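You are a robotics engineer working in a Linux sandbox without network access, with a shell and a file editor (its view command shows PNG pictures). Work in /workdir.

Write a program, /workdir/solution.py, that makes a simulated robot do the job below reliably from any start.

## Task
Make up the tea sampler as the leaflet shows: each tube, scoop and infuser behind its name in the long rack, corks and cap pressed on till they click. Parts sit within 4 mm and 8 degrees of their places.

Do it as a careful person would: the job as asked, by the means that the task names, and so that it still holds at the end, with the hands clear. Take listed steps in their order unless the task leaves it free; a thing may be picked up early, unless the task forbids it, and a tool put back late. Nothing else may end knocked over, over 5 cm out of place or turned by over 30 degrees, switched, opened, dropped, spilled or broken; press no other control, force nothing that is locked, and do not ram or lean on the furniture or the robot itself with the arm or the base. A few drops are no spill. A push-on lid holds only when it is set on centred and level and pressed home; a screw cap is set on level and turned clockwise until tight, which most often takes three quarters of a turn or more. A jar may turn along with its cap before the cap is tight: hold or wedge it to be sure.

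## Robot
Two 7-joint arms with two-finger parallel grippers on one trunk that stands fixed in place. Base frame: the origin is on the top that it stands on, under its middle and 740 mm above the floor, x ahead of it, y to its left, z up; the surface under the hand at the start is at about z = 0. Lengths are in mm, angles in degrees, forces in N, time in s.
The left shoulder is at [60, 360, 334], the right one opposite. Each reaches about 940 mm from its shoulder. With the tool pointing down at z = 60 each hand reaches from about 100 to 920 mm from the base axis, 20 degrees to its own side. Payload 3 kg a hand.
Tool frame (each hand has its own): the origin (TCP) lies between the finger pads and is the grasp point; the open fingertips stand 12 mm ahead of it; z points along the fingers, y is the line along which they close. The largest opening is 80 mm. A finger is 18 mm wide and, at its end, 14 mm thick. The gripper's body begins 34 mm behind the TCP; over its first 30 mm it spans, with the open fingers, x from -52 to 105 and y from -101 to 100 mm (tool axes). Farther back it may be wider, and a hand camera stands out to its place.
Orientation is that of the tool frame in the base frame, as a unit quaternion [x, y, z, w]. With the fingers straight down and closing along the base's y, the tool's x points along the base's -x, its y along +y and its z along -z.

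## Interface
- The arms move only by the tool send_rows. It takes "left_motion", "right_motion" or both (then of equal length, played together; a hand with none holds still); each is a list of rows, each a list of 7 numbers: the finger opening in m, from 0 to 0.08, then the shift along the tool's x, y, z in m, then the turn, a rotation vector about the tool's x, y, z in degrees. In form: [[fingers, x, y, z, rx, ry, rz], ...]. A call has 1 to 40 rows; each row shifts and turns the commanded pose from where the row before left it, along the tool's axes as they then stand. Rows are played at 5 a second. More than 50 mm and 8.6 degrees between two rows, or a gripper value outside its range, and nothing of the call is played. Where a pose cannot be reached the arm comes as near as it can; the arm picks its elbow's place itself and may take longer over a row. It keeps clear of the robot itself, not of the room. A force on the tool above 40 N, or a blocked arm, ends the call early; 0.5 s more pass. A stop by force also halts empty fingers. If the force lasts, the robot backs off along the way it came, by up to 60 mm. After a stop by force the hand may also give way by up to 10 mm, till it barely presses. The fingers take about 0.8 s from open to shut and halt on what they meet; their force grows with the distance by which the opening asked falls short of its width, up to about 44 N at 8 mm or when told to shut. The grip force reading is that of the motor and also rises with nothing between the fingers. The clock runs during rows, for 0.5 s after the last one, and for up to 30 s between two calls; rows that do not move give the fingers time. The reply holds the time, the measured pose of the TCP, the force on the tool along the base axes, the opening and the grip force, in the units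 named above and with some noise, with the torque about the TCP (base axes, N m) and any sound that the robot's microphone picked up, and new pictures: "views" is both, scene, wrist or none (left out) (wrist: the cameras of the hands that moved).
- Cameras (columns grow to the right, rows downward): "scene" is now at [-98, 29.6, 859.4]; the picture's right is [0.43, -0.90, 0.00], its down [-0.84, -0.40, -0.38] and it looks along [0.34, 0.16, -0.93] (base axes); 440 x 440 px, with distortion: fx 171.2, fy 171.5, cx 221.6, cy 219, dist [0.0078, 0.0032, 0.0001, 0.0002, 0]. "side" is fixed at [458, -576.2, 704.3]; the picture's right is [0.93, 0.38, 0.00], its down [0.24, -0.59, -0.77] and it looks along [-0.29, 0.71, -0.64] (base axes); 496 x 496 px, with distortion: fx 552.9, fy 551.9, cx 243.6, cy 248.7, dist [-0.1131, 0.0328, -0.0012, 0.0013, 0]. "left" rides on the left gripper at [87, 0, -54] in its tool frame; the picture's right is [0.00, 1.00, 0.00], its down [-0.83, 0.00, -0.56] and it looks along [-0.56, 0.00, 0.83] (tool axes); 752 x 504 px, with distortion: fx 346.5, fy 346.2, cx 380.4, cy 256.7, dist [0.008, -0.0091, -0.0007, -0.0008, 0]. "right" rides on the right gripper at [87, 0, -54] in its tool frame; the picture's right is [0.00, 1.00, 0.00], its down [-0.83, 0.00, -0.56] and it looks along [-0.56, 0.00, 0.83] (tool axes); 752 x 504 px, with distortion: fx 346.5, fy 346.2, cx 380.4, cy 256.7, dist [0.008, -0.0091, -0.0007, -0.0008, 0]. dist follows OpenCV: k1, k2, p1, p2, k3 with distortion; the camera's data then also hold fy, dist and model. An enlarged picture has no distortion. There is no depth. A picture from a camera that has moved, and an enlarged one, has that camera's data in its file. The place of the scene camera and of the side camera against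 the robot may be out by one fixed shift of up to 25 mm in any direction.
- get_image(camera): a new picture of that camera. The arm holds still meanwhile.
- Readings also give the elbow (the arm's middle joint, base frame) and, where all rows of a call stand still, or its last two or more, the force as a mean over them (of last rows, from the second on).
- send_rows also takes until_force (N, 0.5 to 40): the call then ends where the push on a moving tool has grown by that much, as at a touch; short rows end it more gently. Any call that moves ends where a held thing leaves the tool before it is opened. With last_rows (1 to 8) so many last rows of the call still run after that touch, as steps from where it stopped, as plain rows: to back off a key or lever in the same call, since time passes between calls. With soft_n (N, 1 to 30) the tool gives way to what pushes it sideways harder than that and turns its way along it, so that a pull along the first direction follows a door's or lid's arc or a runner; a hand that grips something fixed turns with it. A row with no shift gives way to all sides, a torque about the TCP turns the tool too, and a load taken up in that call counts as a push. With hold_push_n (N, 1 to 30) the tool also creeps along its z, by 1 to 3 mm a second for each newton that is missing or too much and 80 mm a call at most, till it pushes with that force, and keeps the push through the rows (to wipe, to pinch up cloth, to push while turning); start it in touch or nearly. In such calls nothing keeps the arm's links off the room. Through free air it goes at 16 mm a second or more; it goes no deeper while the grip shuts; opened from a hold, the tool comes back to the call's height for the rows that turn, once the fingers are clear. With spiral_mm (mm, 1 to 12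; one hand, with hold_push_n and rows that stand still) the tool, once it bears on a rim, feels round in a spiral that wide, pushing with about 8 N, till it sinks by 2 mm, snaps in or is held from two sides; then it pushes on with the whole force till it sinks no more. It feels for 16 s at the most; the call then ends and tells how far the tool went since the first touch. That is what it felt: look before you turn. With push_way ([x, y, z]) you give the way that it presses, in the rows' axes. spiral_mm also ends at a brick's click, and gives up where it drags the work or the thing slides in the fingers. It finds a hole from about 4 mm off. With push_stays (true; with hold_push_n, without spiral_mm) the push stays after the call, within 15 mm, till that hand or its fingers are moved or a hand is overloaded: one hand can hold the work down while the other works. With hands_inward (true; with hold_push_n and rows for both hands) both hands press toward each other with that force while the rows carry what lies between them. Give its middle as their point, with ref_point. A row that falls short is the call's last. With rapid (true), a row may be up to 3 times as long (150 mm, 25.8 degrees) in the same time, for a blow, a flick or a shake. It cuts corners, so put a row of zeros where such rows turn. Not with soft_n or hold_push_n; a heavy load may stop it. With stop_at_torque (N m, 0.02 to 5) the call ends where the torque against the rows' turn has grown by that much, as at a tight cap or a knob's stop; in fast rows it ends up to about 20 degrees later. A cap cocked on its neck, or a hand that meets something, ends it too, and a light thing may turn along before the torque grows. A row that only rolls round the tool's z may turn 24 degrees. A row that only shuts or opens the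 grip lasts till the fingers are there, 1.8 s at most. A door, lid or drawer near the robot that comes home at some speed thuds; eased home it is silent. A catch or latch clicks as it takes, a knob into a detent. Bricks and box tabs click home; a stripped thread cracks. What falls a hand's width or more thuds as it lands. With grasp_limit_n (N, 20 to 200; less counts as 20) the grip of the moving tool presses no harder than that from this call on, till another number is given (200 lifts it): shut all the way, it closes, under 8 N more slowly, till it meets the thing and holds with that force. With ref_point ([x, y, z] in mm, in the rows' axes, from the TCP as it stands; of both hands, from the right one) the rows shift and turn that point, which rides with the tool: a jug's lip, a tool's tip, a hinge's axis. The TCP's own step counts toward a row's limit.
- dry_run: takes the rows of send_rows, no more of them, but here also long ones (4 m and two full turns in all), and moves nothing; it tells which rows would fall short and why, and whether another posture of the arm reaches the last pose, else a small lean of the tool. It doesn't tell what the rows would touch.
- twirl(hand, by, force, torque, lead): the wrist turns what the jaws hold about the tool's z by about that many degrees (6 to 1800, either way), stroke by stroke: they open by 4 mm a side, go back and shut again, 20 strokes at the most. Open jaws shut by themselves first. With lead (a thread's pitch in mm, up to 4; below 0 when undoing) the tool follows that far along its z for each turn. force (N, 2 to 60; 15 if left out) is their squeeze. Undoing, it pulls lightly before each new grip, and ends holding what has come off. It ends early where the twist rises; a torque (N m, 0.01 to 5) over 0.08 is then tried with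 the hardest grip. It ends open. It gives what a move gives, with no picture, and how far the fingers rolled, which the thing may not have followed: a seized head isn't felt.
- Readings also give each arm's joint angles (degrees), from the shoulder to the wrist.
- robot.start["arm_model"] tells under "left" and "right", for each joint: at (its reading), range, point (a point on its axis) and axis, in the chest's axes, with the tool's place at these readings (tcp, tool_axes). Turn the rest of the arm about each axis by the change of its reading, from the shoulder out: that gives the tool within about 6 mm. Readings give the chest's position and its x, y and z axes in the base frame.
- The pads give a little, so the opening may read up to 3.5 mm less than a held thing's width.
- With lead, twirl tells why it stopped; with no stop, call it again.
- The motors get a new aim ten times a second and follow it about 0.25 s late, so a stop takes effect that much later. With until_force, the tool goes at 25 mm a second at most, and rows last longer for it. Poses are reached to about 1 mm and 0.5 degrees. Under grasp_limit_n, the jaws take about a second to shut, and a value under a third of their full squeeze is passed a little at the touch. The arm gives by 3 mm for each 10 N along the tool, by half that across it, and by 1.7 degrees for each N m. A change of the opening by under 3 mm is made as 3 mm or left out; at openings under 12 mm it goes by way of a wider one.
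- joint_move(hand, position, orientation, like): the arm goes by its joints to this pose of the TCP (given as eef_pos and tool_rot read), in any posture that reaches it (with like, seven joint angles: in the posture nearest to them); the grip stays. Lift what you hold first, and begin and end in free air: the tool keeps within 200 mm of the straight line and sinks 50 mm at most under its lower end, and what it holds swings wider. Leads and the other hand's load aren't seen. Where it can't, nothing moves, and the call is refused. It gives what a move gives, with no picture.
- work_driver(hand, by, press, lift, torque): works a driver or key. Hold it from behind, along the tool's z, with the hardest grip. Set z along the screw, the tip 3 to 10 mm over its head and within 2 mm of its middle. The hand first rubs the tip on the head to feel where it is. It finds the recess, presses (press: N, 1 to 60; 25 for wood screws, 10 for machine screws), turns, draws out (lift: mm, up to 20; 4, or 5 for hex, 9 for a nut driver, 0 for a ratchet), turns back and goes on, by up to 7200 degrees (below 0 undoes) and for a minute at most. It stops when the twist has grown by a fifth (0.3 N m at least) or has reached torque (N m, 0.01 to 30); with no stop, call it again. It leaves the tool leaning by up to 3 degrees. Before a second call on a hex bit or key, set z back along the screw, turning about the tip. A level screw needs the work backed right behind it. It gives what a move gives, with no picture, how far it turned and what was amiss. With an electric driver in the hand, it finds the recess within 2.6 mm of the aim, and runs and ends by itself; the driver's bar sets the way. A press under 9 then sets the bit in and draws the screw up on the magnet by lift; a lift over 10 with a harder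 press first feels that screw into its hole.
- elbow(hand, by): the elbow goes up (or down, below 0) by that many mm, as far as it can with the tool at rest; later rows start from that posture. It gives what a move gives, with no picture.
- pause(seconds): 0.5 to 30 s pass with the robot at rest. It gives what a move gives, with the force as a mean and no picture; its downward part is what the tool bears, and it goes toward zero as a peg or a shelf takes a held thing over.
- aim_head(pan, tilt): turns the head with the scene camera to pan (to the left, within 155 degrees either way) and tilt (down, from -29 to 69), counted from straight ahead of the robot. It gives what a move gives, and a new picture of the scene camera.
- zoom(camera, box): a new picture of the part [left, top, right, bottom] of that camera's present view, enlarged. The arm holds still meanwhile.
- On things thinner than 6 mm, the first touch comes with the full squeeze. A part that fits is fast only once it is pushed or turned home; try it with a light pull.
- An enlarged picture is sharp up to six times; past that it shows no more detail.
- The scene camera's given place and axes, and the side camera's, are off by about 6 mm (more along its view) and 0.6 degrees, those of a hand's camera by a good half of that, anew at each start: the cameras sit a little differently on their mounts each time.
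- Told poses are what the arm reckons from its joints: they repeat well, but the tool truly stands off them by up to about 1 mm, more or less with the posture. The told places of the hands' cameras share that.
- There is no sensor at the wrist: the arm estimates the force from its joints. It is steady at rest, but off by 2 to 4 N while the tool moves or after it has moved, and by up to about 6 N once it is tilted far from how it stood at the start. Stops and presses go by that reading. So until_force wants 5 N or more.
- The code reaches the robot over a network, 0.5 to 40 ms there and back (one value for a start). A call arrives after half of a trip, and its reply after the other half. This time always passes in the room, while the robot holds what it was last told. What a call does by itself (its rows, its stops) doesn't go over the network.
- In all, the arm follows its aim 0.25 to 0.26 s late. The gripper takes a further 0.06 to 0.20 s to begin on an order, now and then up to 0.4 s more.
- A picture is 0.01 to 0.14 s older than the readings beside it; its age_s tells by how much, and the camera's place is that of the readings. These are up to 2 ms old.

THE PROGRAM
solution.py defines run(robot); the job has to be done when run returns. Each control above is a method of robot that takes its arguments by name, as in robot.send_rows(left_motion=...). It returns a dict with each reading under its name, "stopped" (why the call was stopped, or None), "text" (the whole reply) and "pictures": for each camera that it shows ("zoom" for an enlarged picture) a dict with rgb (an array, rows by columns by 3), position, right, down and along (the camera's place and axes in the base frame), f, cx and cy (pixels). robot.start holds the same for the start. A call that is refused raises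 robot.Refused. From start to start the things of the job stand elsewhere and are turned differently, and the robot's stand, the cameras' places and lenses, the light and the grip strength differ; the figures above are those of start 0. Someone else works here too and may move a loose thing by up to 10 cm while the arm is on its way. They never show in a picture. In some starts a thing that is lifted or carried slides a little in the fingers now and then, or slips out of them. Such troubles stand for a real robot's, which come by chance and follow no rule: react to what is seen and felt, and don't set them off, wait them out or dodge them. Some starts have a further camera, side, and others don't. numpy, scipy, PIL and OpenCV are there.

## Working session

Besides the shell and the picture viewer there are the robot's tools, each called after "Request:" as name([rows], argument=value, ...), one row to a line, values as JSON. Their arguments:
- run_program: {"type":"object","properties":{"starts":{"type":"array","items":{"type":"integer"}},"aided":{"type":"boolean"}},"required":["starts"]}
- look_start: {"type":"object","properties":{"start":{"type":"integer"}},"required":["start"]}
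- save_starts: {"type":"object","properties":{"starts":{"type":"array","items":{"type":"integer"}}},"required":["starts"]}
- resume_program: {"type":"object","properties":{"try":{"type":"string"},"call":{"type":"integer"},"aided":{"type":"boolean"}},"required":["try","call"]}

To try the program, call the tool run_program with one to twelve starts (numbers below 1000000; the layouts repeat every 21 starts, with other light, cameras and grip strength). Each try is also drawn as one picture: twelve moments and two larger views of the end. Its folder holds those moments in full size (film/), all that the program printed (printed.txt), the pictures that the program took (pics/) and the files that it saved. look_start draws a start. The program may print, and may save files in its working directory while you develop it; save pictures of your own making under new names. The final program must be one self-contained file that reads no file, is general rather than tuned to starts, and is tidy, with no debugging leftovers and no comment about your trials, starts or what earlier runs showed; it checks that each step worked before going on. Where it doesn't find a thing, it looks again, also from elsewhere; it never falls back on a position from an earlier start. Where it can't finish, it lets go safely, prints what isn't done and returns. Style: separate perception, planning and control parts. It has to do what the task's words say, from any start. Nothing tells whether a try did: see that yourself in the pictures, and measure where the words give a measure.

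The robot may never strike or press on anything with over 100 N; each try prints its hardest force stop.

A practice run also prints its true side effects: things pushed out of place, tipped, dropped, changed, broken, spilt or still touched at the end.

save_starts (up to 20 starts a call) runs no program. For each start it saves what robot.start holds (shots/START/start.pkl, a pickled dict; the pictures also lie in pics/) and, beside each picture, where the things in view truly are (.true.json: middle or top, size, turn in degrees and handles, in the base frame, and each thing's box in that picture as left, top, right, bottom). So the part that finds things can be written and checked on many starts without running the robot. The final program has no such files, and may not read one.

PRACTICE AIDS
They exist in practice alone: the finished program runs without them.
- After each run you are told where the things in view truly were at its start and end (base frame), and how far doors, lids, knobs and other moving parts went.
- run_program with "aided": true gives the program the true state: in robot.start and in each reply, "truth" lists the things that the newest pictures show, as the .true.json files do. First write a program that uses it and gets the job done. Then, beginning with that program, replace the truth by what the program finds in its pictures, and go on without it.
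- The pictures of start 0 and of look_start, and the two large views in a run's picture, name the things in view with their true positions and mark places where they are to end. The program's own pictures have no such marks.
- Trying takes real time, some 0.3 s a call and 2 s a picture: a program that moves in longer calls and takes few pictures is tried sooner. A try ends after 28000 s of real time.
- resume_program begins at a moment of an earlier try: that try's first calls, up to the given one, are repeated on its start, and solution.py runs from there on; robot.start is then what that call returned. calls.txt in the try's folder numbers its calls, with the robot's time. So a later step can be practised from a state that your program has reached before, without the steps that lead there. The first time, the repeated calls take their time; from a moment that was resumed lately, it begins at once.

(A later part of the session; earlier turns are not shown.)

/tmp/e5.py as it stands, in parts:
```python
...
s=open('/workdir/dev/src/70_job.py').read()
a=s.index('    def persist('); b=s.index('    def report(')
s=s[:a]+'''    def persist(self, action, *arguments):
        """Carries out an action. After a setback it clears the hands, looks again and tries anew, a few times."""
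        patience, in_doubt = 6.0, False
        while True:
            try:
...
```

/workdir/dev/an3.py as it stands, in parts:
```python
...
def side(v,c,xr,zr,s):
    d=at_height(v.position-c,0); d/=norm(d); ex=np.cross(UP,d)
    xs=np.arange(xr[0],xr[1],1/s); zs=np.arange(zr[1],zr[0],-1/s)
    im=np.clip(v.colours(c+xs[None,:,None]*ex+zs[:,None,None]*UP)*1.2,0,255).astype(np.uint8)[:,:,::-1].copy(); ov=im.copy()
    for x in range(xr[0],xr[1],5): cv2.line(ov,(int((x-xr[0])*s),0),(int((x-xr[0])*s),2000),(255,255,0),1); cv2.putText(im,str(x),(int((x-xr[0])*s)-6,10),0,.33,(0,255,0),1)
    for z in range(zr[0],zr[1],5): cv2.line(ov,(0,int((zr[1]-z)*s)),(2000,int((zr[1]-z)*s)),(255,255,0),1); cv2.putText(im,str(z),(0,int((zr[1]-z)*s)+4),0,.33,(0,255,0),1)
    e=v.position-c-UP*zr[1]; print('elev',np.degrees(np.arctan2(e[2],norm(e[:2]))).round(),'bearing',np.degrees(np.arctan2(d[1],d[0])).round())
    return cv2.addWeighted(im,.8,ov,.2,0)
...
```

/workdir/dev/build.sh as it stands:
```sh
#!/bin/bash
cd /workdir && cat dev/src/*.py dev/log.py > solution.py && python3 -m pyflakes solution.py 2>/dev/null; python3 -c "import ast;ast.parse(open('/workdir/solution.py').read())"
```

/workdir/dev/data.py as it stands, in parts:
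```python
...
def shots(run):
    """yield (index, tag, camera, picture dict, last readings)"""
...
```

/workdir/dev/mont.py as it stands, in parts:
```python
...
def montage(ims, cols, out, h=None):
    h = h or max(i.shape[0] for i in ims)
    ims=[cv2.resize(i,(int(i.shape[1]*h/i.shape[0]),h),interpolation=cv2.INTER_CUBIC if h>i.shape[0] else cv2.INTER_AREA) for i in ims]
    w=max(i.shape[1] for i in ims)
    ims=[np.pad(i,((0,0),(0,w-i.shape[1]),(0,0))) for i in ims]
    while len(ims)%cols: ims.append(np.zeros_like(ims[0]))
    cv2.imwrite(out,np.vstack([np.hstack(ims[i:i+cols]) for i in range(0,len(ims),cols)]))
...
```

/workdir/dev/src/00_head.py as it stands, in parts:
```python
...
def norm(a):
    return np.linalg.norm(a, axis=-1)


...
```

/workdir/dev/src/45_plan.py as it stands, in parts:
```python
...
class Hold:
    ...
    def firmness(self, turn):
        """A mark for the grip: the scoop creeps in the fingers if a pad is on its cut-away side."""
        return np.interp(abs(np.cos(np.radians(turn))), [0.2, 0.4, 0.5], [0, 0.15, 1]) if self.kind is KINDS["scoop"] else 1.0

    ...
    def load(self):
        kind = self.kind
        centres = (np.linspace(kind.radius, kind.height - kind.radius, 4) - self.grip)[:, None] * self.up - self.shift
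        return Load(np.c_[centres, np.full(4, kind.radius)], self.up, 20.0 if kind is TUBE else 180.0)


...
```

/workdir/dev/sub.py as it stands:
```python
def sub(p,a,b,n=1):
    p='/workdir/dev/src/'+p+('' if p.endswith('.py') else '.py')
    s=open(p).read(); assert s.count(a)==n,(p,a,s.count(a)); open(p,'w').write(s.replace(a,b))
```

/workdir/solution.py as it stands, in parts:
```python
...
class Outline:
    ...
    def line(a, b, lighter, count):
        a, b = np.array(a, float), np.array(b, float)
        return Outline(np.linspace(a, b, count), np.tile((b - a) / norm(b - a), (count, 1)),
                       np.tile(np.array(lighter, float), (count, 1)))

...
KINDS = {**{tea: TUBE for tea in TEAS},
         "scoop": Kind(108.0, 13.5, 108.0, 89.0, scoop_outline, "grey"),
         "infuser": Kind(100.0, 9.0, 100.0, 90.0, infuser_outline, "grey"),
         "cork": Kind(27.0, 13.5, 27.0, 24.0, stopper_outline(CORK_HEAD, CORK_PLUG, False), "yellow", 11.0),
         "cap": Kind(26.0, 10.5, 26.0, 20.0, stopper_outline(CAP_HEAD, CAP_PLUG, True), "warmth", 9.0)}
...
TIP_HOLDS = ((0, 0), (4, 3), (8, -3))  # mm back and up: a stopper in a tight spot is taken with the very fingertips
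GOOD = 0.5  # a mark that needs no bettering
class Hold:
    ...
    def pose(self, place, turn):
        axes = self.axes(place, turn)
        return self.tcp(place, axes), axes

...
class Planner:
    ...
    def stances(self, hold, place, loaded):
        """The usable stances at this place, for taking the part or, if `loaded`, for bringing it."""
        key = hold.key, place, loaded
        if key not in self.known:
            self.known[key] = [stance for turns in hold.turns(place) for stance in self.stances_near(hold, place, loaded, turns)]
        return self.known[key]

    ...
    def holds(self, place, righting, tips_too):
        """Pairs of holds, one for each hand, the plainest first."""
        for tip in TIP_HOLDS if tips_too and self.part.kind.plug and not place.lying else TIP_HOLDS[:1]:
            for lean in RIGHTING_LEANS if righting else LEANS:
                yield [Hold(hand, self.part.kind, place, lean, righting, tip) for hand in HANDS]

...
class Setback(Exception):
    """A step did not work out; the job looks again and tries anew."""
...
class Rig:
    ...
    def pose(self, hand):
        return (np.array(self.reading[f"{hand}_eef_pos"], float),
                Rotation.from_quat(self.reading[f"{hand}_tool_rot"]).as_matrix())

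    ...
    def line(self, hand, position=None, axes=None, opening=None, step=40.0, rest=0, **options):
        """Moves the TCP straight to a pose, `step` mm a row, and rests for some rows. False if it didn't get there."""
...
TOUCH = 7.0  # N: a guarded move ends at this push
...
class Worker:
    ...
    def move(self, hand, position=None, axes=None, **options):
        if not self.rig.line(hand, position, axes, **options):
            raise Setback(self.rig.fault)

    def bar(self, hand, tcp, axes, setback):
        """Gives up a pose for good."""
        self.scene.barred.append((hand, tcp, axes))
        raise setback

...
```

View /workdir/v/a.png

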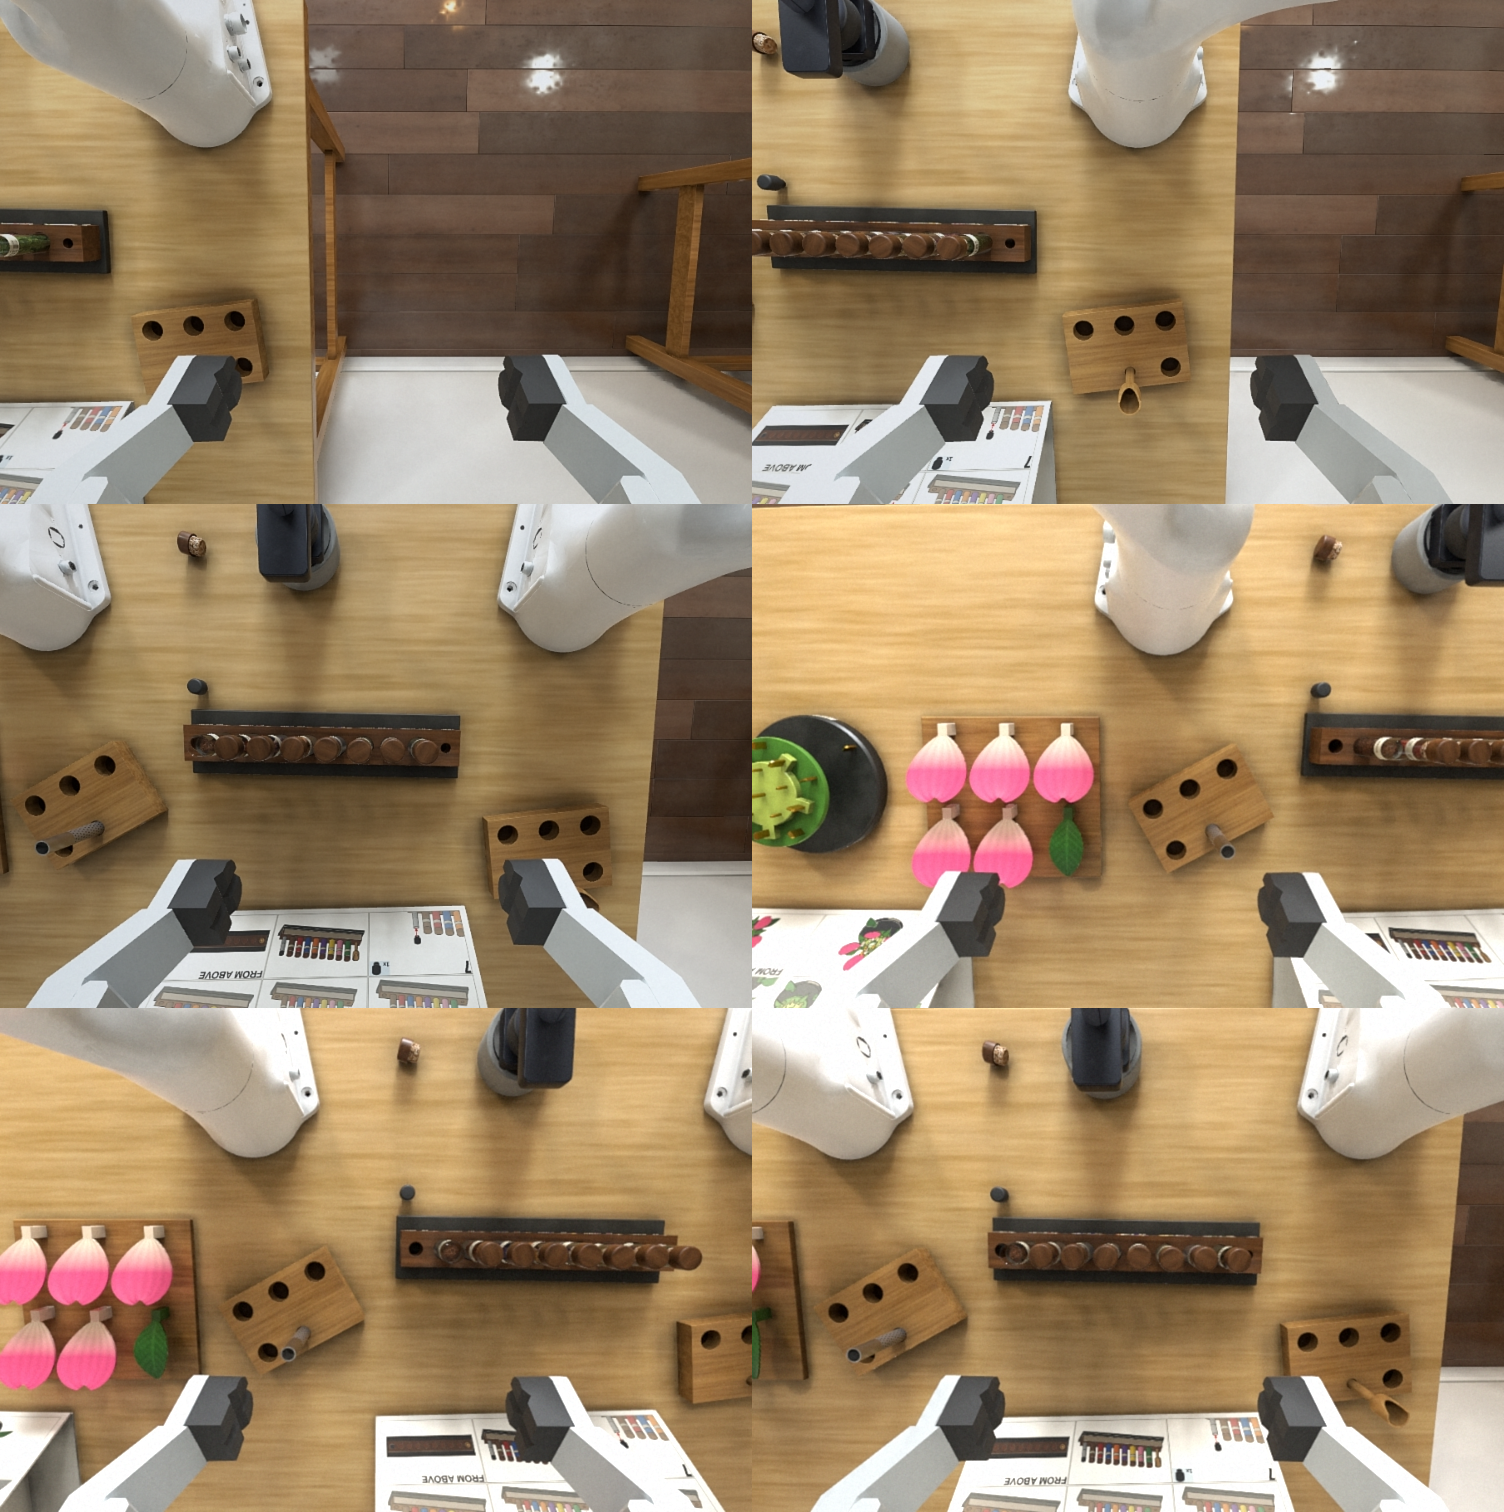

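```bash
cd /workdir && cat > dev/slips.py <<'E'
import pickle,glob,re,numpy as np,sys
n=0
for run in sorted(glob.glob('runs/0*_start*')):
    try: log=pickle.load(open(run+'/log.pkl','rb')); notes=open(run+'/notes.txt').read().split('\n')
    except Exception: continue
    if not any('CARRY' in l for l in notes) or int(run[5:8])<int(sys.argv[1]): continue
    n+=1; grip=None
    for i,(name,k,r,t) in enumerate(log):
        if 'left the tool' in (r.get('stopped') or ''):
            h='left' if 'left hand' in r['stopped'] else 'right'
            C=[l for l in notes if re.match(r'\d+ (CARRY|EARLY)',l) and int(l.split()[0])<=i]
            g=[int(l.split()[0]) for l in notes if re.match(r'\d+ grip',l) and int(l.split()[0])<=i][-1]; rg=log[g][2]
            print(run[5:],i,name[:5],C[-1].split()[2],'carry#',len(C),'rise',round(r[h+'_eef_pos'][2]-rg[h+'_eef_pos'][2]),'dxy',round(np.linalg.norm(np.subtract(r[h+'_eef_pos'],rg[h+'_eef_pos'])[:2])),'dt',round(r['time_s']-rg['time_s'],1),r.get('heard'))
print(n,'runs')
E
python3 dev/slips.py 0
```

```text
017_start44 427 send_ cork carry# 13 rise 108 dxy 1 dt 2.3 None
017_start49 398 send_ cork carry# 13 rise 50 dxy 0 dt 1.4 None
018_start63 209 send_ cornflower carry# 7 rise 49 dxy 0 dt 1.2 None
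018_start74 113 send_ rose carry# 3 rise 49 dxy 1 dt 1.3 None
018_start74 176 send_ chamomile carry# 5 rise 50 dxy 0 dt 1.2 None
018_start74 205 send_ chamomile carry# 6 rise 49 dxy 0 dt 1.3 None
020_start69 140 send_ lavender carry# 4 rise 50 dxy 1 dt 1.3 None
020_start83 604 joint cork carry# 20 rise 160 dxy 45 dt 24.3 thud
37 runs
```

```bash
cd /workdir && cat > /tmp/e.py <<'E'
import sys; sys.path.insert(0,'dev')
from sub import sub
sub('45_plan','''        """A mark for the grip: the scoop creeps in the fingers if a pad is on its cut-away side."""
        return np.interp(abs(np.cos(np.radians(turn))), [0.2, 0.4, 0.5], [0, 0.15, 1]) if self.kind is KINDS["scoop"] else 1.0
''','''        """A mark for the grip, which is weak on a stopper's very edge, or with a pad on the scoop's cut-away side."""
        if self.kind is KINDS["scoop"]:
            return np.interp(abs(np.cos(np.radians(turn))), [0.2, 0.4, 0.5], [0, WEAK, 1])
        return WEAK if self.tip is TIP_HOLDS[-1] else 1.0
''')
sub('45_plan',"GOOD = 0.5  # a mark that needs no bettering","GOOD, WEAK = 0.5, 0.15  # a mark that needs no bettering, and that of a last resort")
sub('45_plan','''not target.hole):
            for carry in filter(None, (self.carry(hold, origin, target, floor) for hold in holds)):
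                if not best or carry.merit > best.merit:
                    best = carry
            if best and best.mark >= GOOD:
                break
''','''not target.hole):
            if max(best.mark if best else 0, floor) >= min(GOOD, holds[0].firmness(0)):
                break
            for carry in filter(None, (self.carry(hold, origin, target, floor) for hold in holds)):
                if not best or carry.merit > best.merit:
                    best = carry
''')
sub('45_plan','''            best = max([best] + [stance.mark for hold in holds for stance in self.stances(hold, self.part.place, False)])
            if best >= GOOD:
                return GOOD
        return best
''','''            if best >= min(GOOD, holds[0].firmness(0)):
                break
            best = max([best] + [stance.mark for hold in holds for stance in self.stances(hold, self.part.place, False)])
        return min(best, GOOD)
''')
sub('60_skills','''        self.move(hand, tcp, step=5.0, until_force=TOUCH)
        self.move(hand, opening=0.0, rest=1)
''','''        if not rig.line(hand, tcp, step=5.0, until_force=TOUCH) and norm(rig.pose(hand)[0] - tcp) > 2.5:
            self.bar(hand, tcp, axes, Setback(f"something is in the way to the {part.name}"))
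        self.move(hand, opening=0.0, rest=1)
''')
E
python3 /tmp/e.py && sh dev/build.sh && python3 -m pyflakes solution.py | head -5
```

```text
python3.13: No module named pyflakes
```

Request:
run_program(starts=[90,96,97,103,104,99], aided=true)

```text
start 90: the program ran to its end; ended at 964 s after 600 calls; force stops 0; side effects: none; picture: runs/022_start90/film.png
truly, at the start (base frame, mm): sampler rack middle [266.0, 19.0, 21.0], turned -88.0 degrees; mint tube middle [272.0, -291.0, 56.0], turned -118.0 degrees; rose tube middle [341.0, 274.0, 56.0], turned -69.0 degrees; chamomile tube middle [337.0, -352.0, 56.0], turned -94.0 degrees; lavender tube middle [323.0, 389.0, 56.0], turned -95.0 degrees; marigold tube middle [269.0, -349.0, 56.0], turned -70.0 degrees; cornflower tube middle [390.0, 399.0, 56.0], turned -71.0 degrees; rosehip tube middle [332.0, 331.0, 56.0], turned -84.0 degrees; cinnamon tube middle [275.0, -233.0, 56.0], turned -109.0 degrees; tea scoop middle [399.0, 342.0, 60.0], turned -81.0 degrees; stick infuser middle [340.0, -294.0, 56.0], turned -93.0 degrees; cork stopper middle [357.0, 97.0, 14.0], turned 129.0 degrees; cork stopper middle [150.0, -29.0, 14.0], turned -69.0 degrees; cork stopper middle [141.0, 256.0, 14.0], turned -40.0 degrees; cork stopper middle [138.0, 92.0, 14.0], turned -117.0 degrees; cork stopper middle [386.0, -65.0, 14.0], turned -17.0 degrees
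truly, at the end (base frame, mm): sampler rack middle [266.0, 19.0, 21.0], turned -88.0 degrees; mint tube middle [262.0, 145.0, 62.0], turned 139.0 degrees; rose tube middle [264.0, 110.0, 62.0], turned -67.0 degrees; chamomile tube middle [265.0, 72.0, 62.0], turned -11.0 degrees; lavender tube middle [266.0, 37.0, 62.0], turned -81.0 degrees; marigold tube middle [267.0, 2.0, 62.0], turned -128.0 degrees; cornflower tube middle [268.0, -34.0, 62.0], turned -153.0 degrees; rosehip tube middle [270.0, -71.0, 62.0], turned -128.0 degrees; cinnamon tube middle [271.0, -106.0, 62.0], turned -98.0 degrees; tea scoop middle [399.0, 342.0, 60.0], turned -81.0 degrees; stick infuser middle [340.0, -294.0, 56.0], turned -93.0 degrees; cork stopper middle [265.0, 72.0, 114.0], turned 101.0 degrees; cork stopper middle [267.0, 2.0, 114.0], turned -55.0 degrees; cork stopper middle [270.0, -71.0, 114.0], turned -68.0 degrees; cork stopper middle [264.0, 110.0, 114.0], turned -137.0 degrees; cork stopper middle [268.0, -34.0, 114.0], turned -75.0 degrees
SETBACK cork cinnamon 730 out of reach
SETBACK cork cinnamon 730 no cork found that can be brought to its place
SETBACK cork cinnamon 771 no cork found that can be brought to its place
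SETBACK cork cinnamon 815 no cork found that can be brought to its place
SETBACK cork cinnamon 856 no cork found that can be brought to its place
SETBACK cork cinnamon 899 no cork found that can be brought to its place
SETBACK cork cinnamon 942 no cork found that can be brought to its place
Stopped: no cork found that can be brought to its place
Not done: cork to the cinnamon hole; scoop to the scoop hole; infuser to the infuser hole; cap to the infuser hole

start 96: the program ran to its end; ended at 2223 s after 1304 calls; force stops 1, the hardest at 40 N; side effects: none; picture: runs/022_start96/film.png
truly, at the start (base frame, mm): sampler rack middle [267.0, 104.0, 21.0], turned -89.0 degrees; mint tube middle [287.0, -219.0, 56.0], turned -102.0 degrees; rose tube middle [300.0, 423.0, 56.0], turned -105.0 degrees; chamomile tube middle [366.0, -260.0, 56.0], turned -78.0 degrees; lavender tube middle [352.0, 527.0, 56.0], turned -131.0 degrees; marigold tube middle [300.0, -276.0, 56.0], turned -54.0 degrees; cornflower tube middle [413.0, 496.0, 56.0], turned -107.0 degrees; rosehip tube middle [326.0, 475.0, 56.0], turned -120.0 degrees; cinnamon tube middle [274.0, -162.0, 56.0], turned -93.0 degrees; tea scoop middle [387.0, 444.0, 60.0], turned -117.0 degrees; stick infuser middle [353.0, -204.0, 56.0], turned -77.0 degrees; cork stopper middle [168.0, 398.0, 14.0], turned -70.0 degrees; cork stopper middle [358.0, 141.0, 14.0], turned -2.0 degrees; cork stopper middle [114.0, 23.0, 14.0], turned -39.0 degrees; cork stopper middle [88.0, 84.0, 14.0], turned 109.0 degrees; cork stopper middle [403.0, -46.0, 14.0], turned -100.0 degrees
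truly, at the end (base frame, mm): sampler rack middle [267.0, 104.0, 21.0], turned -89.0 degrees; mint tube middle [263.0, 230.0, 62.0], turned -162.0 degrees; rose tube middle [264.0, 193.0, 62.0], turned -73.0 degrees; chamomile tube middle [266.0, 158.0, 62.0], turned 14.0 degrees; lavender tube middle [266.0, 121.0, 62.0], turned 141.0 degrees; marigold tube middle [267.0, 86.0, 62.0], turned 16.0 degrees; cornflower tube middle [268.0, 50.0, 62.0], turned -121.0 degrees; rosehip tube middle [269.0, 14.0, 62.0], turned 136.0 degrees; cinnamon tube middle [270.0, -23.0, 62.0], turned -98.0 degrees; tea scoop middle [263.0, 266.0, 66.0], turned -88.0 degrees; stick infuser middle [270.0, -60.0, 62.0], turned -58.0 degrees; cork stopper middle [263.0, 230.0, 114.0], turned -49.0 degrees; cork stopper middle [270.0, -23.0, 126.0], turned 110.0 degrees; cork stopper middle [266.0, 121.0, 114.0], turned -142.0 degrees; cork stopper middle [267.0, 86.0, 114.0], turned 88.0 degrees; cork stopper middle [268.0, 50.0, 114.0], turned -84.0 degrees
SETBACK cork mint 382 out of reach
SETBACK cork mint 397 out of reach
SETBACK cork rose 459 stopped in row 5 (right hand): the held thing left
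SETBACK cork rose 508 the cork lies otherwise
SETBACK cork rose 638 the part doesn't go in
SETBACK cork chamomile 774 the cork is not where it was
SETBACK cork chamomile 826 stopped in row 3 (right hand): the held thing left
SETBACK cork chamomile 1002 the cork lies otherwise
SETBACK cork marigold 1112 stopped (right hand): the held thing left the tool
SETBACK cork cinnamon 1471 no cork found that can be brought to its place
SETBACK cork cinnamon 1658 no cork found that can be brought to its place
SETBACK cork cinnamon 1852 no cork found that can be brought to its place
Not done: the cork at the chamomile hole has not clicked; the cork at the cinnamon hole has not clicked

start 97: the program ran to its end; ended at 966 s after 675 calls; force stops 0; side effects: none; picture: runs/022_start97/film.png
truly, at the start (base frame, mm): sampler rack middle [276.0, 120.0, 21.0], turned -81.0 degrees; mint tube middle [296.0, -209.0, 56.0], turned -103.0 degrees; rose tube middle [306.0, 404.0, 56.0], turned -62.0 degrees; chamomile tube middle [374.0, -251.0, 56.0], turned -79.0 degrees; lavender tube middle [274.0, 516.0, 56.0], turned -88.0 degrees; marigold tube middle [308.0, -265.0, 56.0], turned -55.0 degrees; cornflower tube middle [340.0, 534.0, 56.0], turned -64.0 degrees; rosehip tube middle [290.0, 460.0, 56.0], turned -77.0 degrees; cinnamon tube middle [283.0, -152.0, 56.0], turned -94.0 degrees; tea scoop middle [355.0, 478.0, 60.0], turned -74.0 degrees; stick infuser middle [362.0, -194.0, 56.0], turned -78.0 degrees; cork stopper middle [172.0, 454.0, 14.0], turned 39.0 degrees; cork stopper middle [121.0, 41.0, 14.0], turned -143.0 degrees; cork stopper middle [454.0, 55.0, 14.0], turned -105.0 degrees; cork stopper middle [454.0, 309.0, 14.0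], turned -45.0 degrees; cork stopper middle [97.0, 225.0, 14.0], turned -69.0 degrees
truly, at the end (base frame, mm): sampler rack middle [276.0, 120.0, 21.0], turned -81.0 degrees; mint tube middle [256.0, 244.0, 62.0], turned -169.0 degrees; rose tube middle [261.0, 209.0, 62.0], turned -21.0 degrees; chamomile tube middle [267.0, 173.0, 62.0], turned 35.0 degrees; lavender tube middle [273.0, 137.0, 62.0], turned 145.0 degrees; marigold tube middle [279.0, 102.0, 62.0], turned 35.0 degrees; cornflower tube middle [284.0, 67.0, 62.0], turned -79.0 degrees; rosehip tube middle [290.0, 30.0, 62.0], turned -161.0 degrees; cinnamon tube middle [296.0, -5.0, 62.0], turned -70.0 degrees; tea scoop middle [251.0, 280.0, 66.0], turned -79.0 degrees; stick infuser middle [301.0, -41.0, 62.0], turned -35.0 degrees; cork stopper middle [296.0, -5.0, 114.0], turned 81.0 degrees; cork stopper middle [273.0, 137.0, 114.0], turned 98.0 degrees; cork stopper middle [279.0, 102.0, 114.0], turned -61.0 degrees; cork stopper middle [256.0, 244.0, 114.0], turned 3.0 degrees; cork stopper middle [261.0, 209.0, 114.0], turned -72.0 degrees
SETBACK rose rose 150 stopped in row 4 (right hand): the held thing left
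The tea sampler is made up.

start 103: the program ran to its end; ended at 925 s after 665 calls; force stops 0; side effects: none; picture: runs/022_start103/film.png
truly, at the start (base frame, mm): sampler rack middle [261.0, -32.0, 21.0], turned 82.0 degrees; mint tube middle [298.0, -390.0, 56.0], turned -96.0 degrees; rose tube middle [298.0, 250.0, 56.0], turned -91.0 degrees; chamomile tube middle [381.0, -422.0, 56.0], turned -72.0 degrees; lavender tube middle [325.0, 363.0, 56.0], turned -117.0 degrees; marigold tube middle [317.0, -445.0, 56.0], turned -48.0 degrees; cornflower tube middle [391.0, 347.0, 56.0], turned -93.0 degrees; rosehip tube middle [312.0, 306.0, 56.0], turned -106.0 degrees; cinnamon tube middle [279.0, -336.0, 56.0], turned -87.0 degrees; tea scoop middle [378.0, 291.0, 60.0], turned -103.0 degrees; stick infuser middle [362.0, -368.0, 56.0], turned -71.0 degrees; cork stopper middle [207.0, 356.0, 14.0], turned -25.0 degrees; cork stopper middle [45.0, 80.0, 14.0], turned 113.0 degrees; cork stopper middle [209.0, 263.0, 14.0], turned -9.0 degrees; cork stopper middle [396.0, 13.0, 14.0], turned 101.0 degrees; cork stopper middle [448.0, -222.0, 14.0], turned -24.0 degrees
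truly, at the end (base frame, mm): sampler rack middle [261.0, -32.0, 21.0], turned 82.0 degrees; mint tube middle [243.0, -156.0, 62.0], turned -89.0 degrees; rose tube middle [248.0, -121.0, 62.0], turned 21.0 degrees; chamomile tube middle [254.0, -86.0, 62.0], turned -41.0 degrees; lavender tube middle [258.0, -50.0, 62.0], turned -95.0 degrees; marigold tube middle [263.0, -14.0, 62.0], turned 66.0 degrees; cornflower tube middle [267.0, 22.0, 62.0], turned -136.0 degrees; rosehip tube middle [272.0, 57.0, 62.0], turned -109.0 degrees; cinnamon tube middle [278.0, 93.0, 62.0], turned -80.0 degrees; tea scoop middle [238.0, -194.0, 66.0], turned 83.0 degrees; stick infuser middle [283.0, 129.0, 62.0], turned -68.0 degrees; cork stopper middle [278.0, 93.0, 114.0], turned 63.0 degrees; cork stopper middle [263.0, -14.0, 114.0], turned 135.0 degrees; cork stopper middle [272.0, 57.0, 114.0], turned 43.0 degrees; cork stopper middle [258.0, -50.0, 114.0], turned -5.0 degrees; cork stopper middle [243.0, -156.0, 114.0], turned -56.0 degrees
SETBACK cork lavender 569 stopped (left hand): the held thing left the tool;
The tea sampler is made up.

start 104: the program ran to its end; ended at 927 s after 620 calls; force stops 0; side effects: none; picture: runs/022_start104/film.png
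truly, at the start (base frame, mm): sampler rack middle [260.0, 28.0, 21.0], turned -91.0 degrees; mint tube middle [318.0, -323.0, 56.0], turned -86.0 degrees; rose tube middle [387.0, 284.0, 56.0], turned -71.0 degrees; chamomile tube middle [405.0, -341.0, 56.0], turned -62.0 degrees; lavender tube middle [373.0, 399.0, 56.0], turned -97.0 degrees; marigold tube middle [346.0, -374.0, 56.0], turned -38.0 degrees; cornflower tube middle [441.0, 407.0, 56.0], turned -73.0 degrees; rosehip tube middle [380.0, 342.0, 56.0], turned -86.0 degrees; cinnamon tube middle [290.0, -272.0, 56.0], turned -77.0 degrees; tea scoop middle [448.0, 350.0, 60.0], turned -83.0 degrees; stick infuser middle [377.0, -290.0, 56.0], turned -61.0 degrees; cork stopper middle [461.0, 140.0, 14.0], turned -55.0 degrees; cork stopper middle [93.0, -22.0, 14.0], turned 85.0 degrees; cork stopper middle [144.0, -15.0, 14.0], turned 113.0 degrees; cork stopper middle [431.0, -115.0, 14.0], turned -4.0 degrees; cork stopper middle [104.0, -110.0, 14.0], turned 173.0 degrees
truly, at the end (base frame, mm): sampler rack middle [260.0, 28.0, 21.0], turned -91.0 degrees; mint tube middle [263.0, 154.0, 62.0], turned 153.0 degrees; rose tube middle [261.0, 118.0, 62.0], turned -72.0 degrees; chamomile tube middle [262.0, 82.0, 62.0], turned -34.0 degrees; lavender tube middle [261.0, 46.0, 62.0], turned -158.0 degrees; marigold tube middle [261.0, 10.0, 62.0], turned -129.0 degrees; cornflower tube middle [259.0, -27.0, 62.0], turned -166.0 degrees; rosehip tube middle [259.0, -61.0, 62.0], turned -117.0 degrees; cinnamon tube middle [259.0, -98.0, 62.0], turned -69.0 degrees; tea scoop middle [264.0, 191.0, 66.0], turned -90.0 degrees; stick infuser middle [258.0, -135.0, 62.0], turned -135.0 degrees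; cork stopper middle [263.0, 154.0, 114.0], turned -31.0 degrees; cork stopper middle [261.0, 46.0, 114.0], turned -5.0 degrees; cork stopper middle [262.0, 82.0, 114.0], turned 138.0 degrees; cork stopper middle [259.0, -27.0, 114.0], turned 29.0 degrees; cork stopper middle [259.0, -61.0, 114.0], turned -173.0 degrees
The tea sampler is made up.

start 99: the program ran to its end; ended at 953 s after 661 calls; force stops 0; side effects: none; picture: runs/022_start99/film.png
truly, at the start (base frame, mm): sampler rack middle [288.0, 229.0, 21.0], turned -94.0 degrees; mint tube middle [304.0, -90.0, 56.0], turned -139.0 degrees; rose tube middle [341.0, 490.0, 56.0], turned -71.0 degrees; chamomile tube middle [343.0, -170.0, 56.0], turned -115.0 degrees; lavender tube middle [327.0, 605.0, 56.0], turned -97.0 degrees; marigold tube middle [281.0, -143.0, 56.0], turned -91.0 degrees; cornflower tube middle [395.0, 613.0, 56.0], turned -73.0 degrees; rosehip tube middle [334.0, 548.0, 56.0], turned -86.0 degrees; cinnamon tube middle [328.0, -37.0, 56.0], turned -130.0 degrees; tea scoop middle [402.0, 556.0, 60.0], turned -83.0 degrees; stick infuser middle [367.0, -117.0, 56.0], turned -114.0 degrees; cork stopper middle [431.0, 224.0, 14.0], turned 121.0 degrees; cork stopper middle [119.0, 185.0, 14.0], turned 107.0 degrees; cork stopper middle [386.0, 93.0, 14.0], turned 27.0 degrees; cork stopper middle [402.0, 292.0, 14.0], turned -91.0 degrees; cork stopper middle [150.0, 101.0, 14.0], turned 127.0 degrees
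truly, at the end (base frame, mm): sampler rack middle [288.0, 229.0, 21.0], turned -94.0 degrees; mint tube middle [296.0, 355.0, 62.0], turned -83.0 degrees; rose tube middle [294.0, 319.0, 62.0], turned -102.0 degrees; chamomile tube middle [291.0, 283.0, 62.0], turned -29.0 degrees; lavender tube middle [289.0, 247.0, 62.0], turned -161.0 degrees; marigold tube middle [286.0, 211.0, 62.0], turned -19.0 degrees; cornflower tube middle [284.0, 175.0, 62.0], turned -167.0 degrees; rosehip tube middle [282.0, 139.0, 62.0], turned -29.0 degrees; cinnamon tube middle [280.0, 103.0, 62.0], turned -119.0 degrees; tea scoop middle [299.0, 391.0, 66.0], turned -101.0 degrees; stick infuser middle [277.0, 65.0, 62.0], turned -80.0 degrees; cork stopper middle [289.0, 247.0, 114.0], turned 139.0 degrees; cork stopper middle [296.0, 355.0, 114.0], turned 106.0 degrees; cork stopper middle [286.0, 211.0, 114.0], turned 88.0 degrees; cork stopper middle [284.0, 175.0, 114.0], turned 42.0 degrees; cork stopper middle [291.0, 283.0, 114.0], turned -125.0 degrees
The tea sampler is made up.
```

```bash
cd /workdir; python3 dev/slips.py 22; grep -v " route \| rack \| press " runs/022_start96/notes.txt | awk '$1>=250' | awk '/ feel /{n++; if(n>2)next} !/ feel /{n=0} {print}' | sed 's/, False, (0, 0)//; s/ \+/ /g; s/np.float64//g; s/array//g; s/hole=None, depth=0.0, //; s/\(\.[0-9]\)[0-9]\{3,\}/\1/g' | cut -c1-210 | head -150
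```

```text
022_start103 391 joint cork carry# 13 rise 150 dxy 1 dt 3.4 thud
022_start96 295 send_ cork carry# 12 rise 150 dxy 0 dt 3.0 thud
022_start96 567 send_ cork carry# 18 rise 103 dxy 1 dt 2.3 None
022_start96 743 joint cork carry# 22 rise 159 dxy 110 dt 4.4 thud
022_start97 77 send_ rose carry# 2 rise 45 dxy 1 dt 1.2 None
6 runs
250 SHORT ["left hand would fall short: row 12 (row 12: the arm would meet the robot's body; short by 6.0 mm and 0.0 degrees; no clear posture reaches the last pose from here; it does with the tool turned by [-
250 SETBACK ('cork', 'mint') out of reach
250 CARRY cork [168. 398. -0.] to mint ('left', -55) 39.0 -135.0 0.04 1.0 0.0
252 see cork [0.3 0.2 0.1] 1.0
253 SHORT ["left hand would fall short: row 3, 4, 5, 6, 7, 8, 9, 10, 11 (row 3: the arm would meet the robot's body; short by 7.0 mm and 0.0 degrees; no clear posture reaches the last pose from here; it does wi
253 SETBACK ('cork', 'mint') out of reach
253 CARRY cork [168. 398. -0.] to mint ('left', -55) 24.0 -135.0 0.04 1.0 0.0
255 see cork [ 0.2 -0.2 0.1] 0.98
258 see cork [-0.3 0.3 0.8] 1.0
262 grip 25.8 [-0.4 -0.2 0.4] [ 1.59 -1.05 3.71] 33.8
266 see mint [0. 0. 0.] 0.0
270 see mint [0. 0. 0.] 0.0
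272 feel (0.0, 0.0) [-0.5 0.1 0.3] [ 1.8 -0.2 2.5]
278 CARRY cork [390. 297. -0.] to rose ('right', 0) 75.0 -90.0 1.0 1.0 1.0
286 see cork [-0.5 -0.1 0. ] 0.89
289 see cork [ 0.2 -0.1 0.1] 0.86
293 grip 25.8 [-0.1 0.4 -0.4] [-0.88 0.82 0.24] 33.9
295 STOPPED send_rows stopped in row 5 (right hand): the held thing left the tool; the commanded pose is now the measured one
295 HEARD thud
295 SETBACK ('cork', 'rose') stopped in row 5 (right hand): the held thing left the tool; the commanded pose is now the measured one
312 again 19 [([88.0, 84.0, 14.0], False), ([114.0, 22.0, 14.0], False), ([402.0, -47.0, 14.0], False), ([170.0, 195.0, 13.0], False), ([137.0, -24.0, 13.0], False), ([28.0, -153.0, 14.0], False), ([358.0, 140.
312 CARRY cork [386. 310. 13.] to None ('left', 0) -120.0 -120.0 0.57 1.0 1.0
317 see cork [ 2.2 -2.4 0. ] 0.58
320 see cork [ 0.5 -0.5 -0.1] 0.65
320 lie 0.6 0.71 Place(foot=([379.9, 337.8, 13.4]), yaw=(294.5), lying=True)
320 SETBACK ('cork', 'rose') the cork lies otherwise
322 CARRY cork [380. 338. 13.] to rose ('left', 60, True, (0, 0)) 0.0 -51.0 0.56 1.0 0.44
325 see cork [ 1.7 -0.9 0. ] 0.55
328 see cork [ 2. -0.2 -0. ] 0.68
328 lie 0.66 0.76 Place(foot=([388.8, 308.1, 13.5]), yaw=(99.2), lying=True)
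332 grip 25.2 [-0.2 0.1 -0.4] [-0.41 -2.01 1.62] 34.4
337 see rose [0. 0. 0.] 0.0
341 see rose [ 0.7 -1.7 -0.7] 0.69
343 feel (0.0, 0.0) [-0.2 0.2 10.9] [ 2.6 -2.1 3. ]
346 feel (-1.7, 0.0) [ 1.1 -1.6 10.2] [ 0.6 -1.6 0.9]
446 SETBACK ('cork', 'rose') the part doesn't go in
455 feel (0.0, 0.0) [ 0. -0.2 0.7] [-0.1 -1.3 0.9]
458 see cork [ 0.7 0.5 -0. ] 0.58
473 again 19 [([88.0, 84.0, 13.0], False), ([114.0, 22.0, 14.0], False), ([28.0, -153.0, 14.0], False), ([402.0, -47.0, 14.0], False), ([137.0, -24.0, 13.0], False), ([170.0, 195.0, 13.0], False), ([358.0, 140.
473 CARRY cork [384. 348. 14.] to None ('left', 0) 15.0 15.0 0.56 1.0 1.0
478 see cork [-0.6 -0.5 -0. ] 0.74
481 see cork [-0.7 -0.4 0.2] 0.74
485 grip 28.2 [-0.3 -0.5 -0.8] [ 0.42 -1.28 1.43] 34.0
494 feel (0.0, 0.0) [ 0. -0.5 1. ] [ 0.1 -1.5 2.7]
497 see cork [ 0.8 -3. 0.1] 0.81
498 CARRY cork [170. 195. -0.] to rose ('right', 0) -6.0 -87.0 0.51 1.0 1.0
503 see cork [-0. -0.6 0. ] 0.95
506 see cork [-0.2 0.3 0.1] 0.71
510 grip 25.8 [0.2 0.5 0.1] [-1.22 0.66 0.7 ] 33.9
518 see rose [-1.1 1.2 0.1] 0.87
520 feel (0.0, 0.0) [0.1 0. 1. ] [-1. 0.3 0.2]
530 CARRY cork [358. 140. -0.] to chamomile ('right', 0) 165.0 -51.0 0.98 1.0 1.0
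532 see cork [-0.7 0.1 0. ] 0.7
535 see cork [0.5 0.5 0.1] 0.34
535 lie 0.49 0.53 Place(foot=([357.3, 140.3, 0.0]), yaw=(0.0), lying=False)
535 SETBACK ('cork', 'chamomile') the cork is not where it was
554 again 19 [([423.0, 109.0, 13.0], False), ([402.0, -47.0, 14.0], False), ([28.0, -152.0, 14.0], False), ([88.0, 84.0, 13.0], False), ([137.0, -25.0, 13.0], False), ([114.0, 22.0, 14.0], False), ([407.0, 49.0
554 CARRY cork [423. 109. -0.] to chamomile ('right', 0) 45.0 -120.0 1.0 1.0 1.0
558 see cork [-0. 0.1 0. ] 0.84
561 see cork [0.4 0.3 0.4] 0.86
565 grip 25.8 [-0.1 0. -0. ] [-1.62 0.33 0.34] 34.0
567 STOPPED send_rows stopped in row 3 (right hand): the held thing left the tool; the commanded pose is now the measured one
567 SETBACK ('cork', 'chamomile') stopped in row 3 (right hand): the held thing left the tool; the commanded pose is now the measured one
584 again 18 [([114.0, 22.0, 14.0], False), ([28.0, -153.0, 14.0], False), ([87.0, 84.0, 14.0], False), ([402.0, -47.0, 13.0], False), ([137.0, -25.0, 13.0], False), ([406.0, 49.0, 14.0], True)]
602 again 18 [([114.0, 22.0, 13.0], False), ([28.0, -153.0, 14.0], False), ([87.0, 83.0, 13.0], False), ([402.0, -47.0, 13.0], False), ([137.0, -25.0, 13.0], False), ([418.0, 51.0, 13.0], True)]
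622 again 18 [([28.0, -153.0, 14.0], False), ([87.0, 83.0, 13.0], False), ([114.0, 22.0, 13.0], False), ([402.0, -47.0, 13.0], False), ([137.0, -25.0, 13.0], False), ([407.0, 48.0, 13.0], True)]
645 again 18 [([28.0, -153.0, 14.0], False), ([402.0, -48.0, 14.0], False), ([87.0, 83.0, 13.0], False), ([114.0, 22.0, 14.0], False), ([137.0, -25.0, 13.0], False), ([407.0, 48.0, 14.0], True)]
645 CARRY cork [393. 45. 14.] to chamomile ('right', 60, True, (0, 0)) 0.0 -51.0 0.56 1.0 0.44
647 see cork [-0.1 1. 0. ] 0.65
650 see cork [ 0.8 -0.3 -0.1] 0.68
650 lie 0.56 0.73 Place(foot=([394.4 , 45.3, 13.3]), yaw=(15.9), lying=True)
650 SETBACK ('cork', 'chamomile') the cork lies otherwise
652 CARRY cork [394. 45. 13.] to chamomile ('right', 60, True, (0, 0)) 0.0 -51.0 0.56 1.0 0.44
654 see cork [ 0.2 -0. -0. ] 0.55
657 see cork [-0.4 0.2 0. ] 0.65
657 lie 0.63 0.68 Place(foot=([394.4, 48.6, 13.5]), yaw=(5.2), lying=True)
661 grip 25.6 [ 0.1 -0.1 -0.1] [-1.35 0.99 -1.24] 33.8
666 see chamomile [0. 0. 0.] 0.0
670 see chamomile [-0.1 0.7 -0.8] 0.91
672 feel (0.0, 0.0) [-0.3 -0.1 0.9] [0.4 1.3 0.5]
701 see cork [-2.5 1.9 -0.1] 0.45
702 CARRY cork [114. 22. 0.] to lavender ('right', 30) -135.0 -60.0 1.0 1.0 1.0
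704 see cork [-0.1 0.5 0. ] 0.77
707 see cork [0.8 0.7 0.4] 0.94
711 grip 25.8 [-0.4 0. -0.4] [-0.77 0.17 -0.85] 33.9
719 see lavender [-0.1 -0.4 -0.3] 0.94
721 feel (0.0, 0.0) [ 0.1 -0.2 0.7] [-1.2 0.7 2.1]
729 CARRY cork [87. 83. -0.] to marigold ('right', 0) -162.0 -60.0 0.9 1.0 1.0
733 see cork [-0.2 0.5 0. ] 0.92
736 see cork [0.4 0.1 0.1] 0.89
740 grip 25.8 [ 0.1 -0.2 -0.6] [-0.88 1.07 0.83] 34.3
743 STOPPED joint_move stopped (right hand): the held thing left the tool; the commanded pose is now the measured one
743 HEARD thud
743 POSTURE [-19. 41. 86. 135. -52. 56. -20.] [-15. 39. 88. 138. -52. 54. -41.]
743 SETBACK ('cork', 'marigold') stopped (right hand): the held thing left the tool; the commanded pose is now the measured one
760 again 17 [([28.0, -153.0, 14.0], False), ([137.0, -25.0, 13.0], False), ([402.0, -47.0, 14.0], False)]
778 again 17 [([137.0, -25.0, 13.0], False), ([28.0, -153.0, 14.0], False), ([402.0, -47.0, 13.0], False)]
798 again 18 [([28.0, -153.0, 14.0], False), ([137.0, -25.0, 13.0], False), ([402.0, -47.0, 14.0], False), ([175.0, 115.0, 13.0], True)]
821 again 18 [([402.0, -47.0, 14.0], False), ([28.0, -153.0, 14.0], False), ([137.0, -25.0, 13.0], False), ([175.0, 115.0, 13.0], True)]
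821 CARRY cork [182. 103. 13.] to None ('right', 0) -105.0 -105.0 0.57 1.0 1.0
823 see cork [-0.7 -1. -0. ] 0.61
826 see cork [-0. 0.2 -0. ] 0.84
830 grip 26.4 [-0.3 0.1 -0.3] [-1.22 0.15 1.17] 33.9
839 feel (0.0, 0.0) [0.2 0.5 0.8] [-2.1 0.3 0.8]
842 see cork [2.3 2.1 0. ] 0.81
843 CARRY cork [387. 62. 14.] to marigold ('left', 60, True, (0, 0)) 0.0 -60.0 0.57 1.0 0.78
848 see cork [-0.1 0.1 -0. ] 0.81
851 see cork [-0.1 -0.4 -0.1] 0.94
855 grip 25.6 [0.6 0.9 0.5] [ 1.71 -2.84 0.67] 33.8
860 see marigold [0. 0. 0.] 0.0
864 see marigold [ 0.3 -0.7 -1.3] 0.61
866 feel (0.0, 0.0) [0.5 1. 1.1] [ 2. -2.6 2.4]
873 CARRY cork [402. -47. 0.] to cornflower ('right', 0) 45.0 -120.0 1.0 1.0 1.0
878 see cork [0.1 0.4 0. ] 0.73
881 see cork [-0.1 -0.2 0.2] 0.77
885 grip 25.8 [ 0.3 -0.5 0.2] [-0.84 1.15 -0.01] 34.2
892 see cornflower [-0.3 -0.6 0.1] 0.87
894 feel (0.0, 0.0) [-0.1 -0.1 1.1] [-1.2 0.7 1.6]
903 CARRY cork [ 28. -153. 1.] to rosehip ('left', 15) -123.0 -60.0 0.7 1.0 1.0
912 see cork [-0.7 0.1 0. ] 0.94
915 see cork [ 0.5 1. -0. ] 0.86
919 grip 25.8 [0. 0.1 0.5] [ 1.1 -0.89 1.72] 33.8
927 see rosehip [-0.4 -1.2 0. ] 0.91
929 feel (0.0, 0.0) [ 0.1 -1.1 1.7] [ 0. -1.3 3.4]
936 SETBACK ('cork', 'cinnamon') no cork found that can be brought to its place
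953 again 18 [([137.0, -26.0, 14.0], False)]
971 again 18 [([137.0, -25.0, 14.0], False)]
991 again 18 [([137.0, -25.0, 13.0], False)]
1013 again 18 [([137.0, -25.0, 13.0], False)]
1013 SETBACK ('cork', 'cinnamon') no cork found that can be brought to its place
1030 again 18 [([137.0, -25.0, 13.0], False)]
1048 again 18 [([137.0, -25.0, 13.0], False)]
1068 again 18 [([137.0, -25.0, 13.0], False)]
1091 again 18 [([137.0, -25.0, 13.0], False)]
1091 SETBACK ('cork', 'cinnamon') no cork found that can be brought to its place
1108 again 19 [([137.0, -25.0, 13.0], False), ([353.0, 337.0, 13.0], True)]
1108 CARRY cork [340. 333. 13.] to None ('left', 0) 30.0 30.0 0.57 1.0 1.0
1113 see cork [0.6 1.1 0. ] 0.77
1116 see cork [ 1.7 -0.6 0.1] 0.81
1120 grip 28.8 [-0.4 0.4 -0.2] [ 0.04 -0.36 2.93] 34.4
1129 feel (0.0, 0.0) [0.1 0.1 1.2] [ 1.2 -1.3 2.2]
1132 see cork [-0.5 -3.9 -0.1] 0.87
1133 CARRY cork [384. -4. 14.] to cinnamon ('left', 60, True, (0, 0)) 0.0 -60.0 0.57 1.0 1.0
1136 see cork [-1.5 -1.1 -0. ] 0.81
1139 see cork [-0.2 -0.7 0.2] 0.65
1143 grip 25.6 [-0.1 -0.1 -0.3] [ 2.86 -2.23 2.7 ] 33.3
1149 see cinnamon [0. 0. 0.] 0.0
1153 see cinnamon [ 0.3 0.5 -0.9] 0.96
1155 feel (0.0, 0.0) [-0.1 -0.3 0.9] [ 0.4 -3.3 1.8]
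1179 STOPPED send_rows stopped in row 2 (left hand): the force on the tool passed its limit at 40 N (the readings are from after the stop); the
```

```bash
cd /workdir && grep -v " route \| rack " runs/022_start96/notes.txt | awk '($1>=672&&$1<=701)||($1>=1155&&$1<1190)' | cut -c1-100; python3 - <<'E'
import sys; sys.path.insert(0,'dev')
from data import *; from mont import montage
S={s[0]:s for s in shots('runs/022_start96')}
ims=[]
for i in (320,328,341,657,670,701,1139,1153,max(k for k in S if k<1190)):
    im=cv2.imread(S[i][3]['file'])[110:410,230:530]; cv2.putText(im,str(i),(5,15),0,.5,(0,255,0)); ims.append(im)
montage(ims,3,'v/a.png',450)
E
```

```text
672 feel (0.0, 0.0) [-0.3 -0.1  0.9] [0.4 1.3 0.5]
673 press 4 [-0.4  0.8  0.1] [-1.  -0.4 12.4] None
674 press 6 [ 0.1  0.7 -0.1] [-1.5  0.2 18.4] None
675 press 8 [ 0.1  0.6 -0.1] [-1.   0.6 21.6] None
676 press 9 [ 0.4  0.7 -0.3] [-1.   0.4 24.6] None
677 press 10 [ 0.5 -0.3 -0.5] [-0.7  1.3 29.2] None
683 press 4 [-0.4  1.5 -0.5] [-0.7  1.6 13. ] None
684 press 6 [ 0.5  0.5 -0.6] [-1.4  2.1 19.4] None
685 press 8 [ 0.7  0.4 -0.6] [-1.4  2.3 22.4] None
686 press 9 [ 0.   0.3 -0.7] [-1.3  2.1 28.3] None
687 press 10 [-0.4  0.4 -0.7] [-1.3  2.2 31.5] None
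688 press 12 [ 0.   0.6 -0.8] [-1.6  2.1 37.5] None
693 press 4 [-0.2  1.1 -0.3] [-1.1  0.6 13.9] None
694 press 6 [-0.2  0.8 -0.4] [-1.1  1.  19.4] None
695 press 8 [ 0.   0.7 -0.5] [-1.2  1.2 22.7] None
696 press 9 [ 0.5  0.3 -0.4] [-2.   1.2 28.7] None
697 press 10 [ 0.2  0.4 -0.5] [-1.5  1.1 31.5] None
698 press 12 [ 0.3  0.1 -0.6] [-1.7  1.6 37.5] None
701 see cork [-2.5  1.9 -0.1] 0.45
1155 feel (0.0, 0.0) [-0.1 -0.3  0.9] [ 0.4 -3.3  1.8]
1156 press 4 [ 0.7 -0.8  0.4] [-0.2 -3.2 15.2] None
1157 press 6 [ 0.3 -0.6  0.4] [ 0.8 -4.4 17.7] None
1158 press 8 [ 0.3 -0.8  0.3] [ 0.6 -4.1 24.4] None
1159 press 9 [ 0.2 -0.   0. ] [ 0.6 -4.3 27.2] None
1165 press 4 [ 0.3 -0.2 -0.2] [ 2.3 -1.8 16.6] None
1166 press 6 [ 0.3 -1.  -0.3] [ 2.1 -2.  23.3] None
1167 press 8 [ 0.8 -0.6 -0.3] [ 1.8 -2.5 26.3] None
1168 press 9 [ 0.7 -0.8 -0.4] [ 1.8 -2.3 32.7] None
1169 press 10 [ 0.4  0.  -0.5] [ 1.9 -2.7 36.1] None
1174 press 4 [ 0.6 -0.6 -0.2] [ 1.6 -1.4 14.1] None
1175 press 6 [ 0.1 -0.1 -0.4] [ 1.9 -1.8 20.5] None
1176 press 8 [ 0.9 -0.4 -0.4] [ 1.5 -1.6 24.1] None
1177 press 9 [-0.1 -0.4 -0.5] [ 1.9 -1.5 30.4] None
1178 press 10 [ 0.1 -0.7 -0.7] [ 1.9 -1.5 33.7] None
1179 STOPPED send_rows stopped in row 2 (left hand): the force on the tool passed its limit at 40 N 
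1179 press 12 [-0.1 -0.5  0.1] [-0.7 -2.9  6.5] None
1182 see cork [ 0.6 -1.6 -0.3] 0.84
1183 CARRY scoop [387. 444.   6.] to None ('left', 0, False, (0, 0)) -120.0 -120.0 0.83 1.0 1.0
1186 see scoop [ 0.1  0.6 -0.2] 1.0
1189 see scoop [-0.1 -0.1  0.1] 1.0
```

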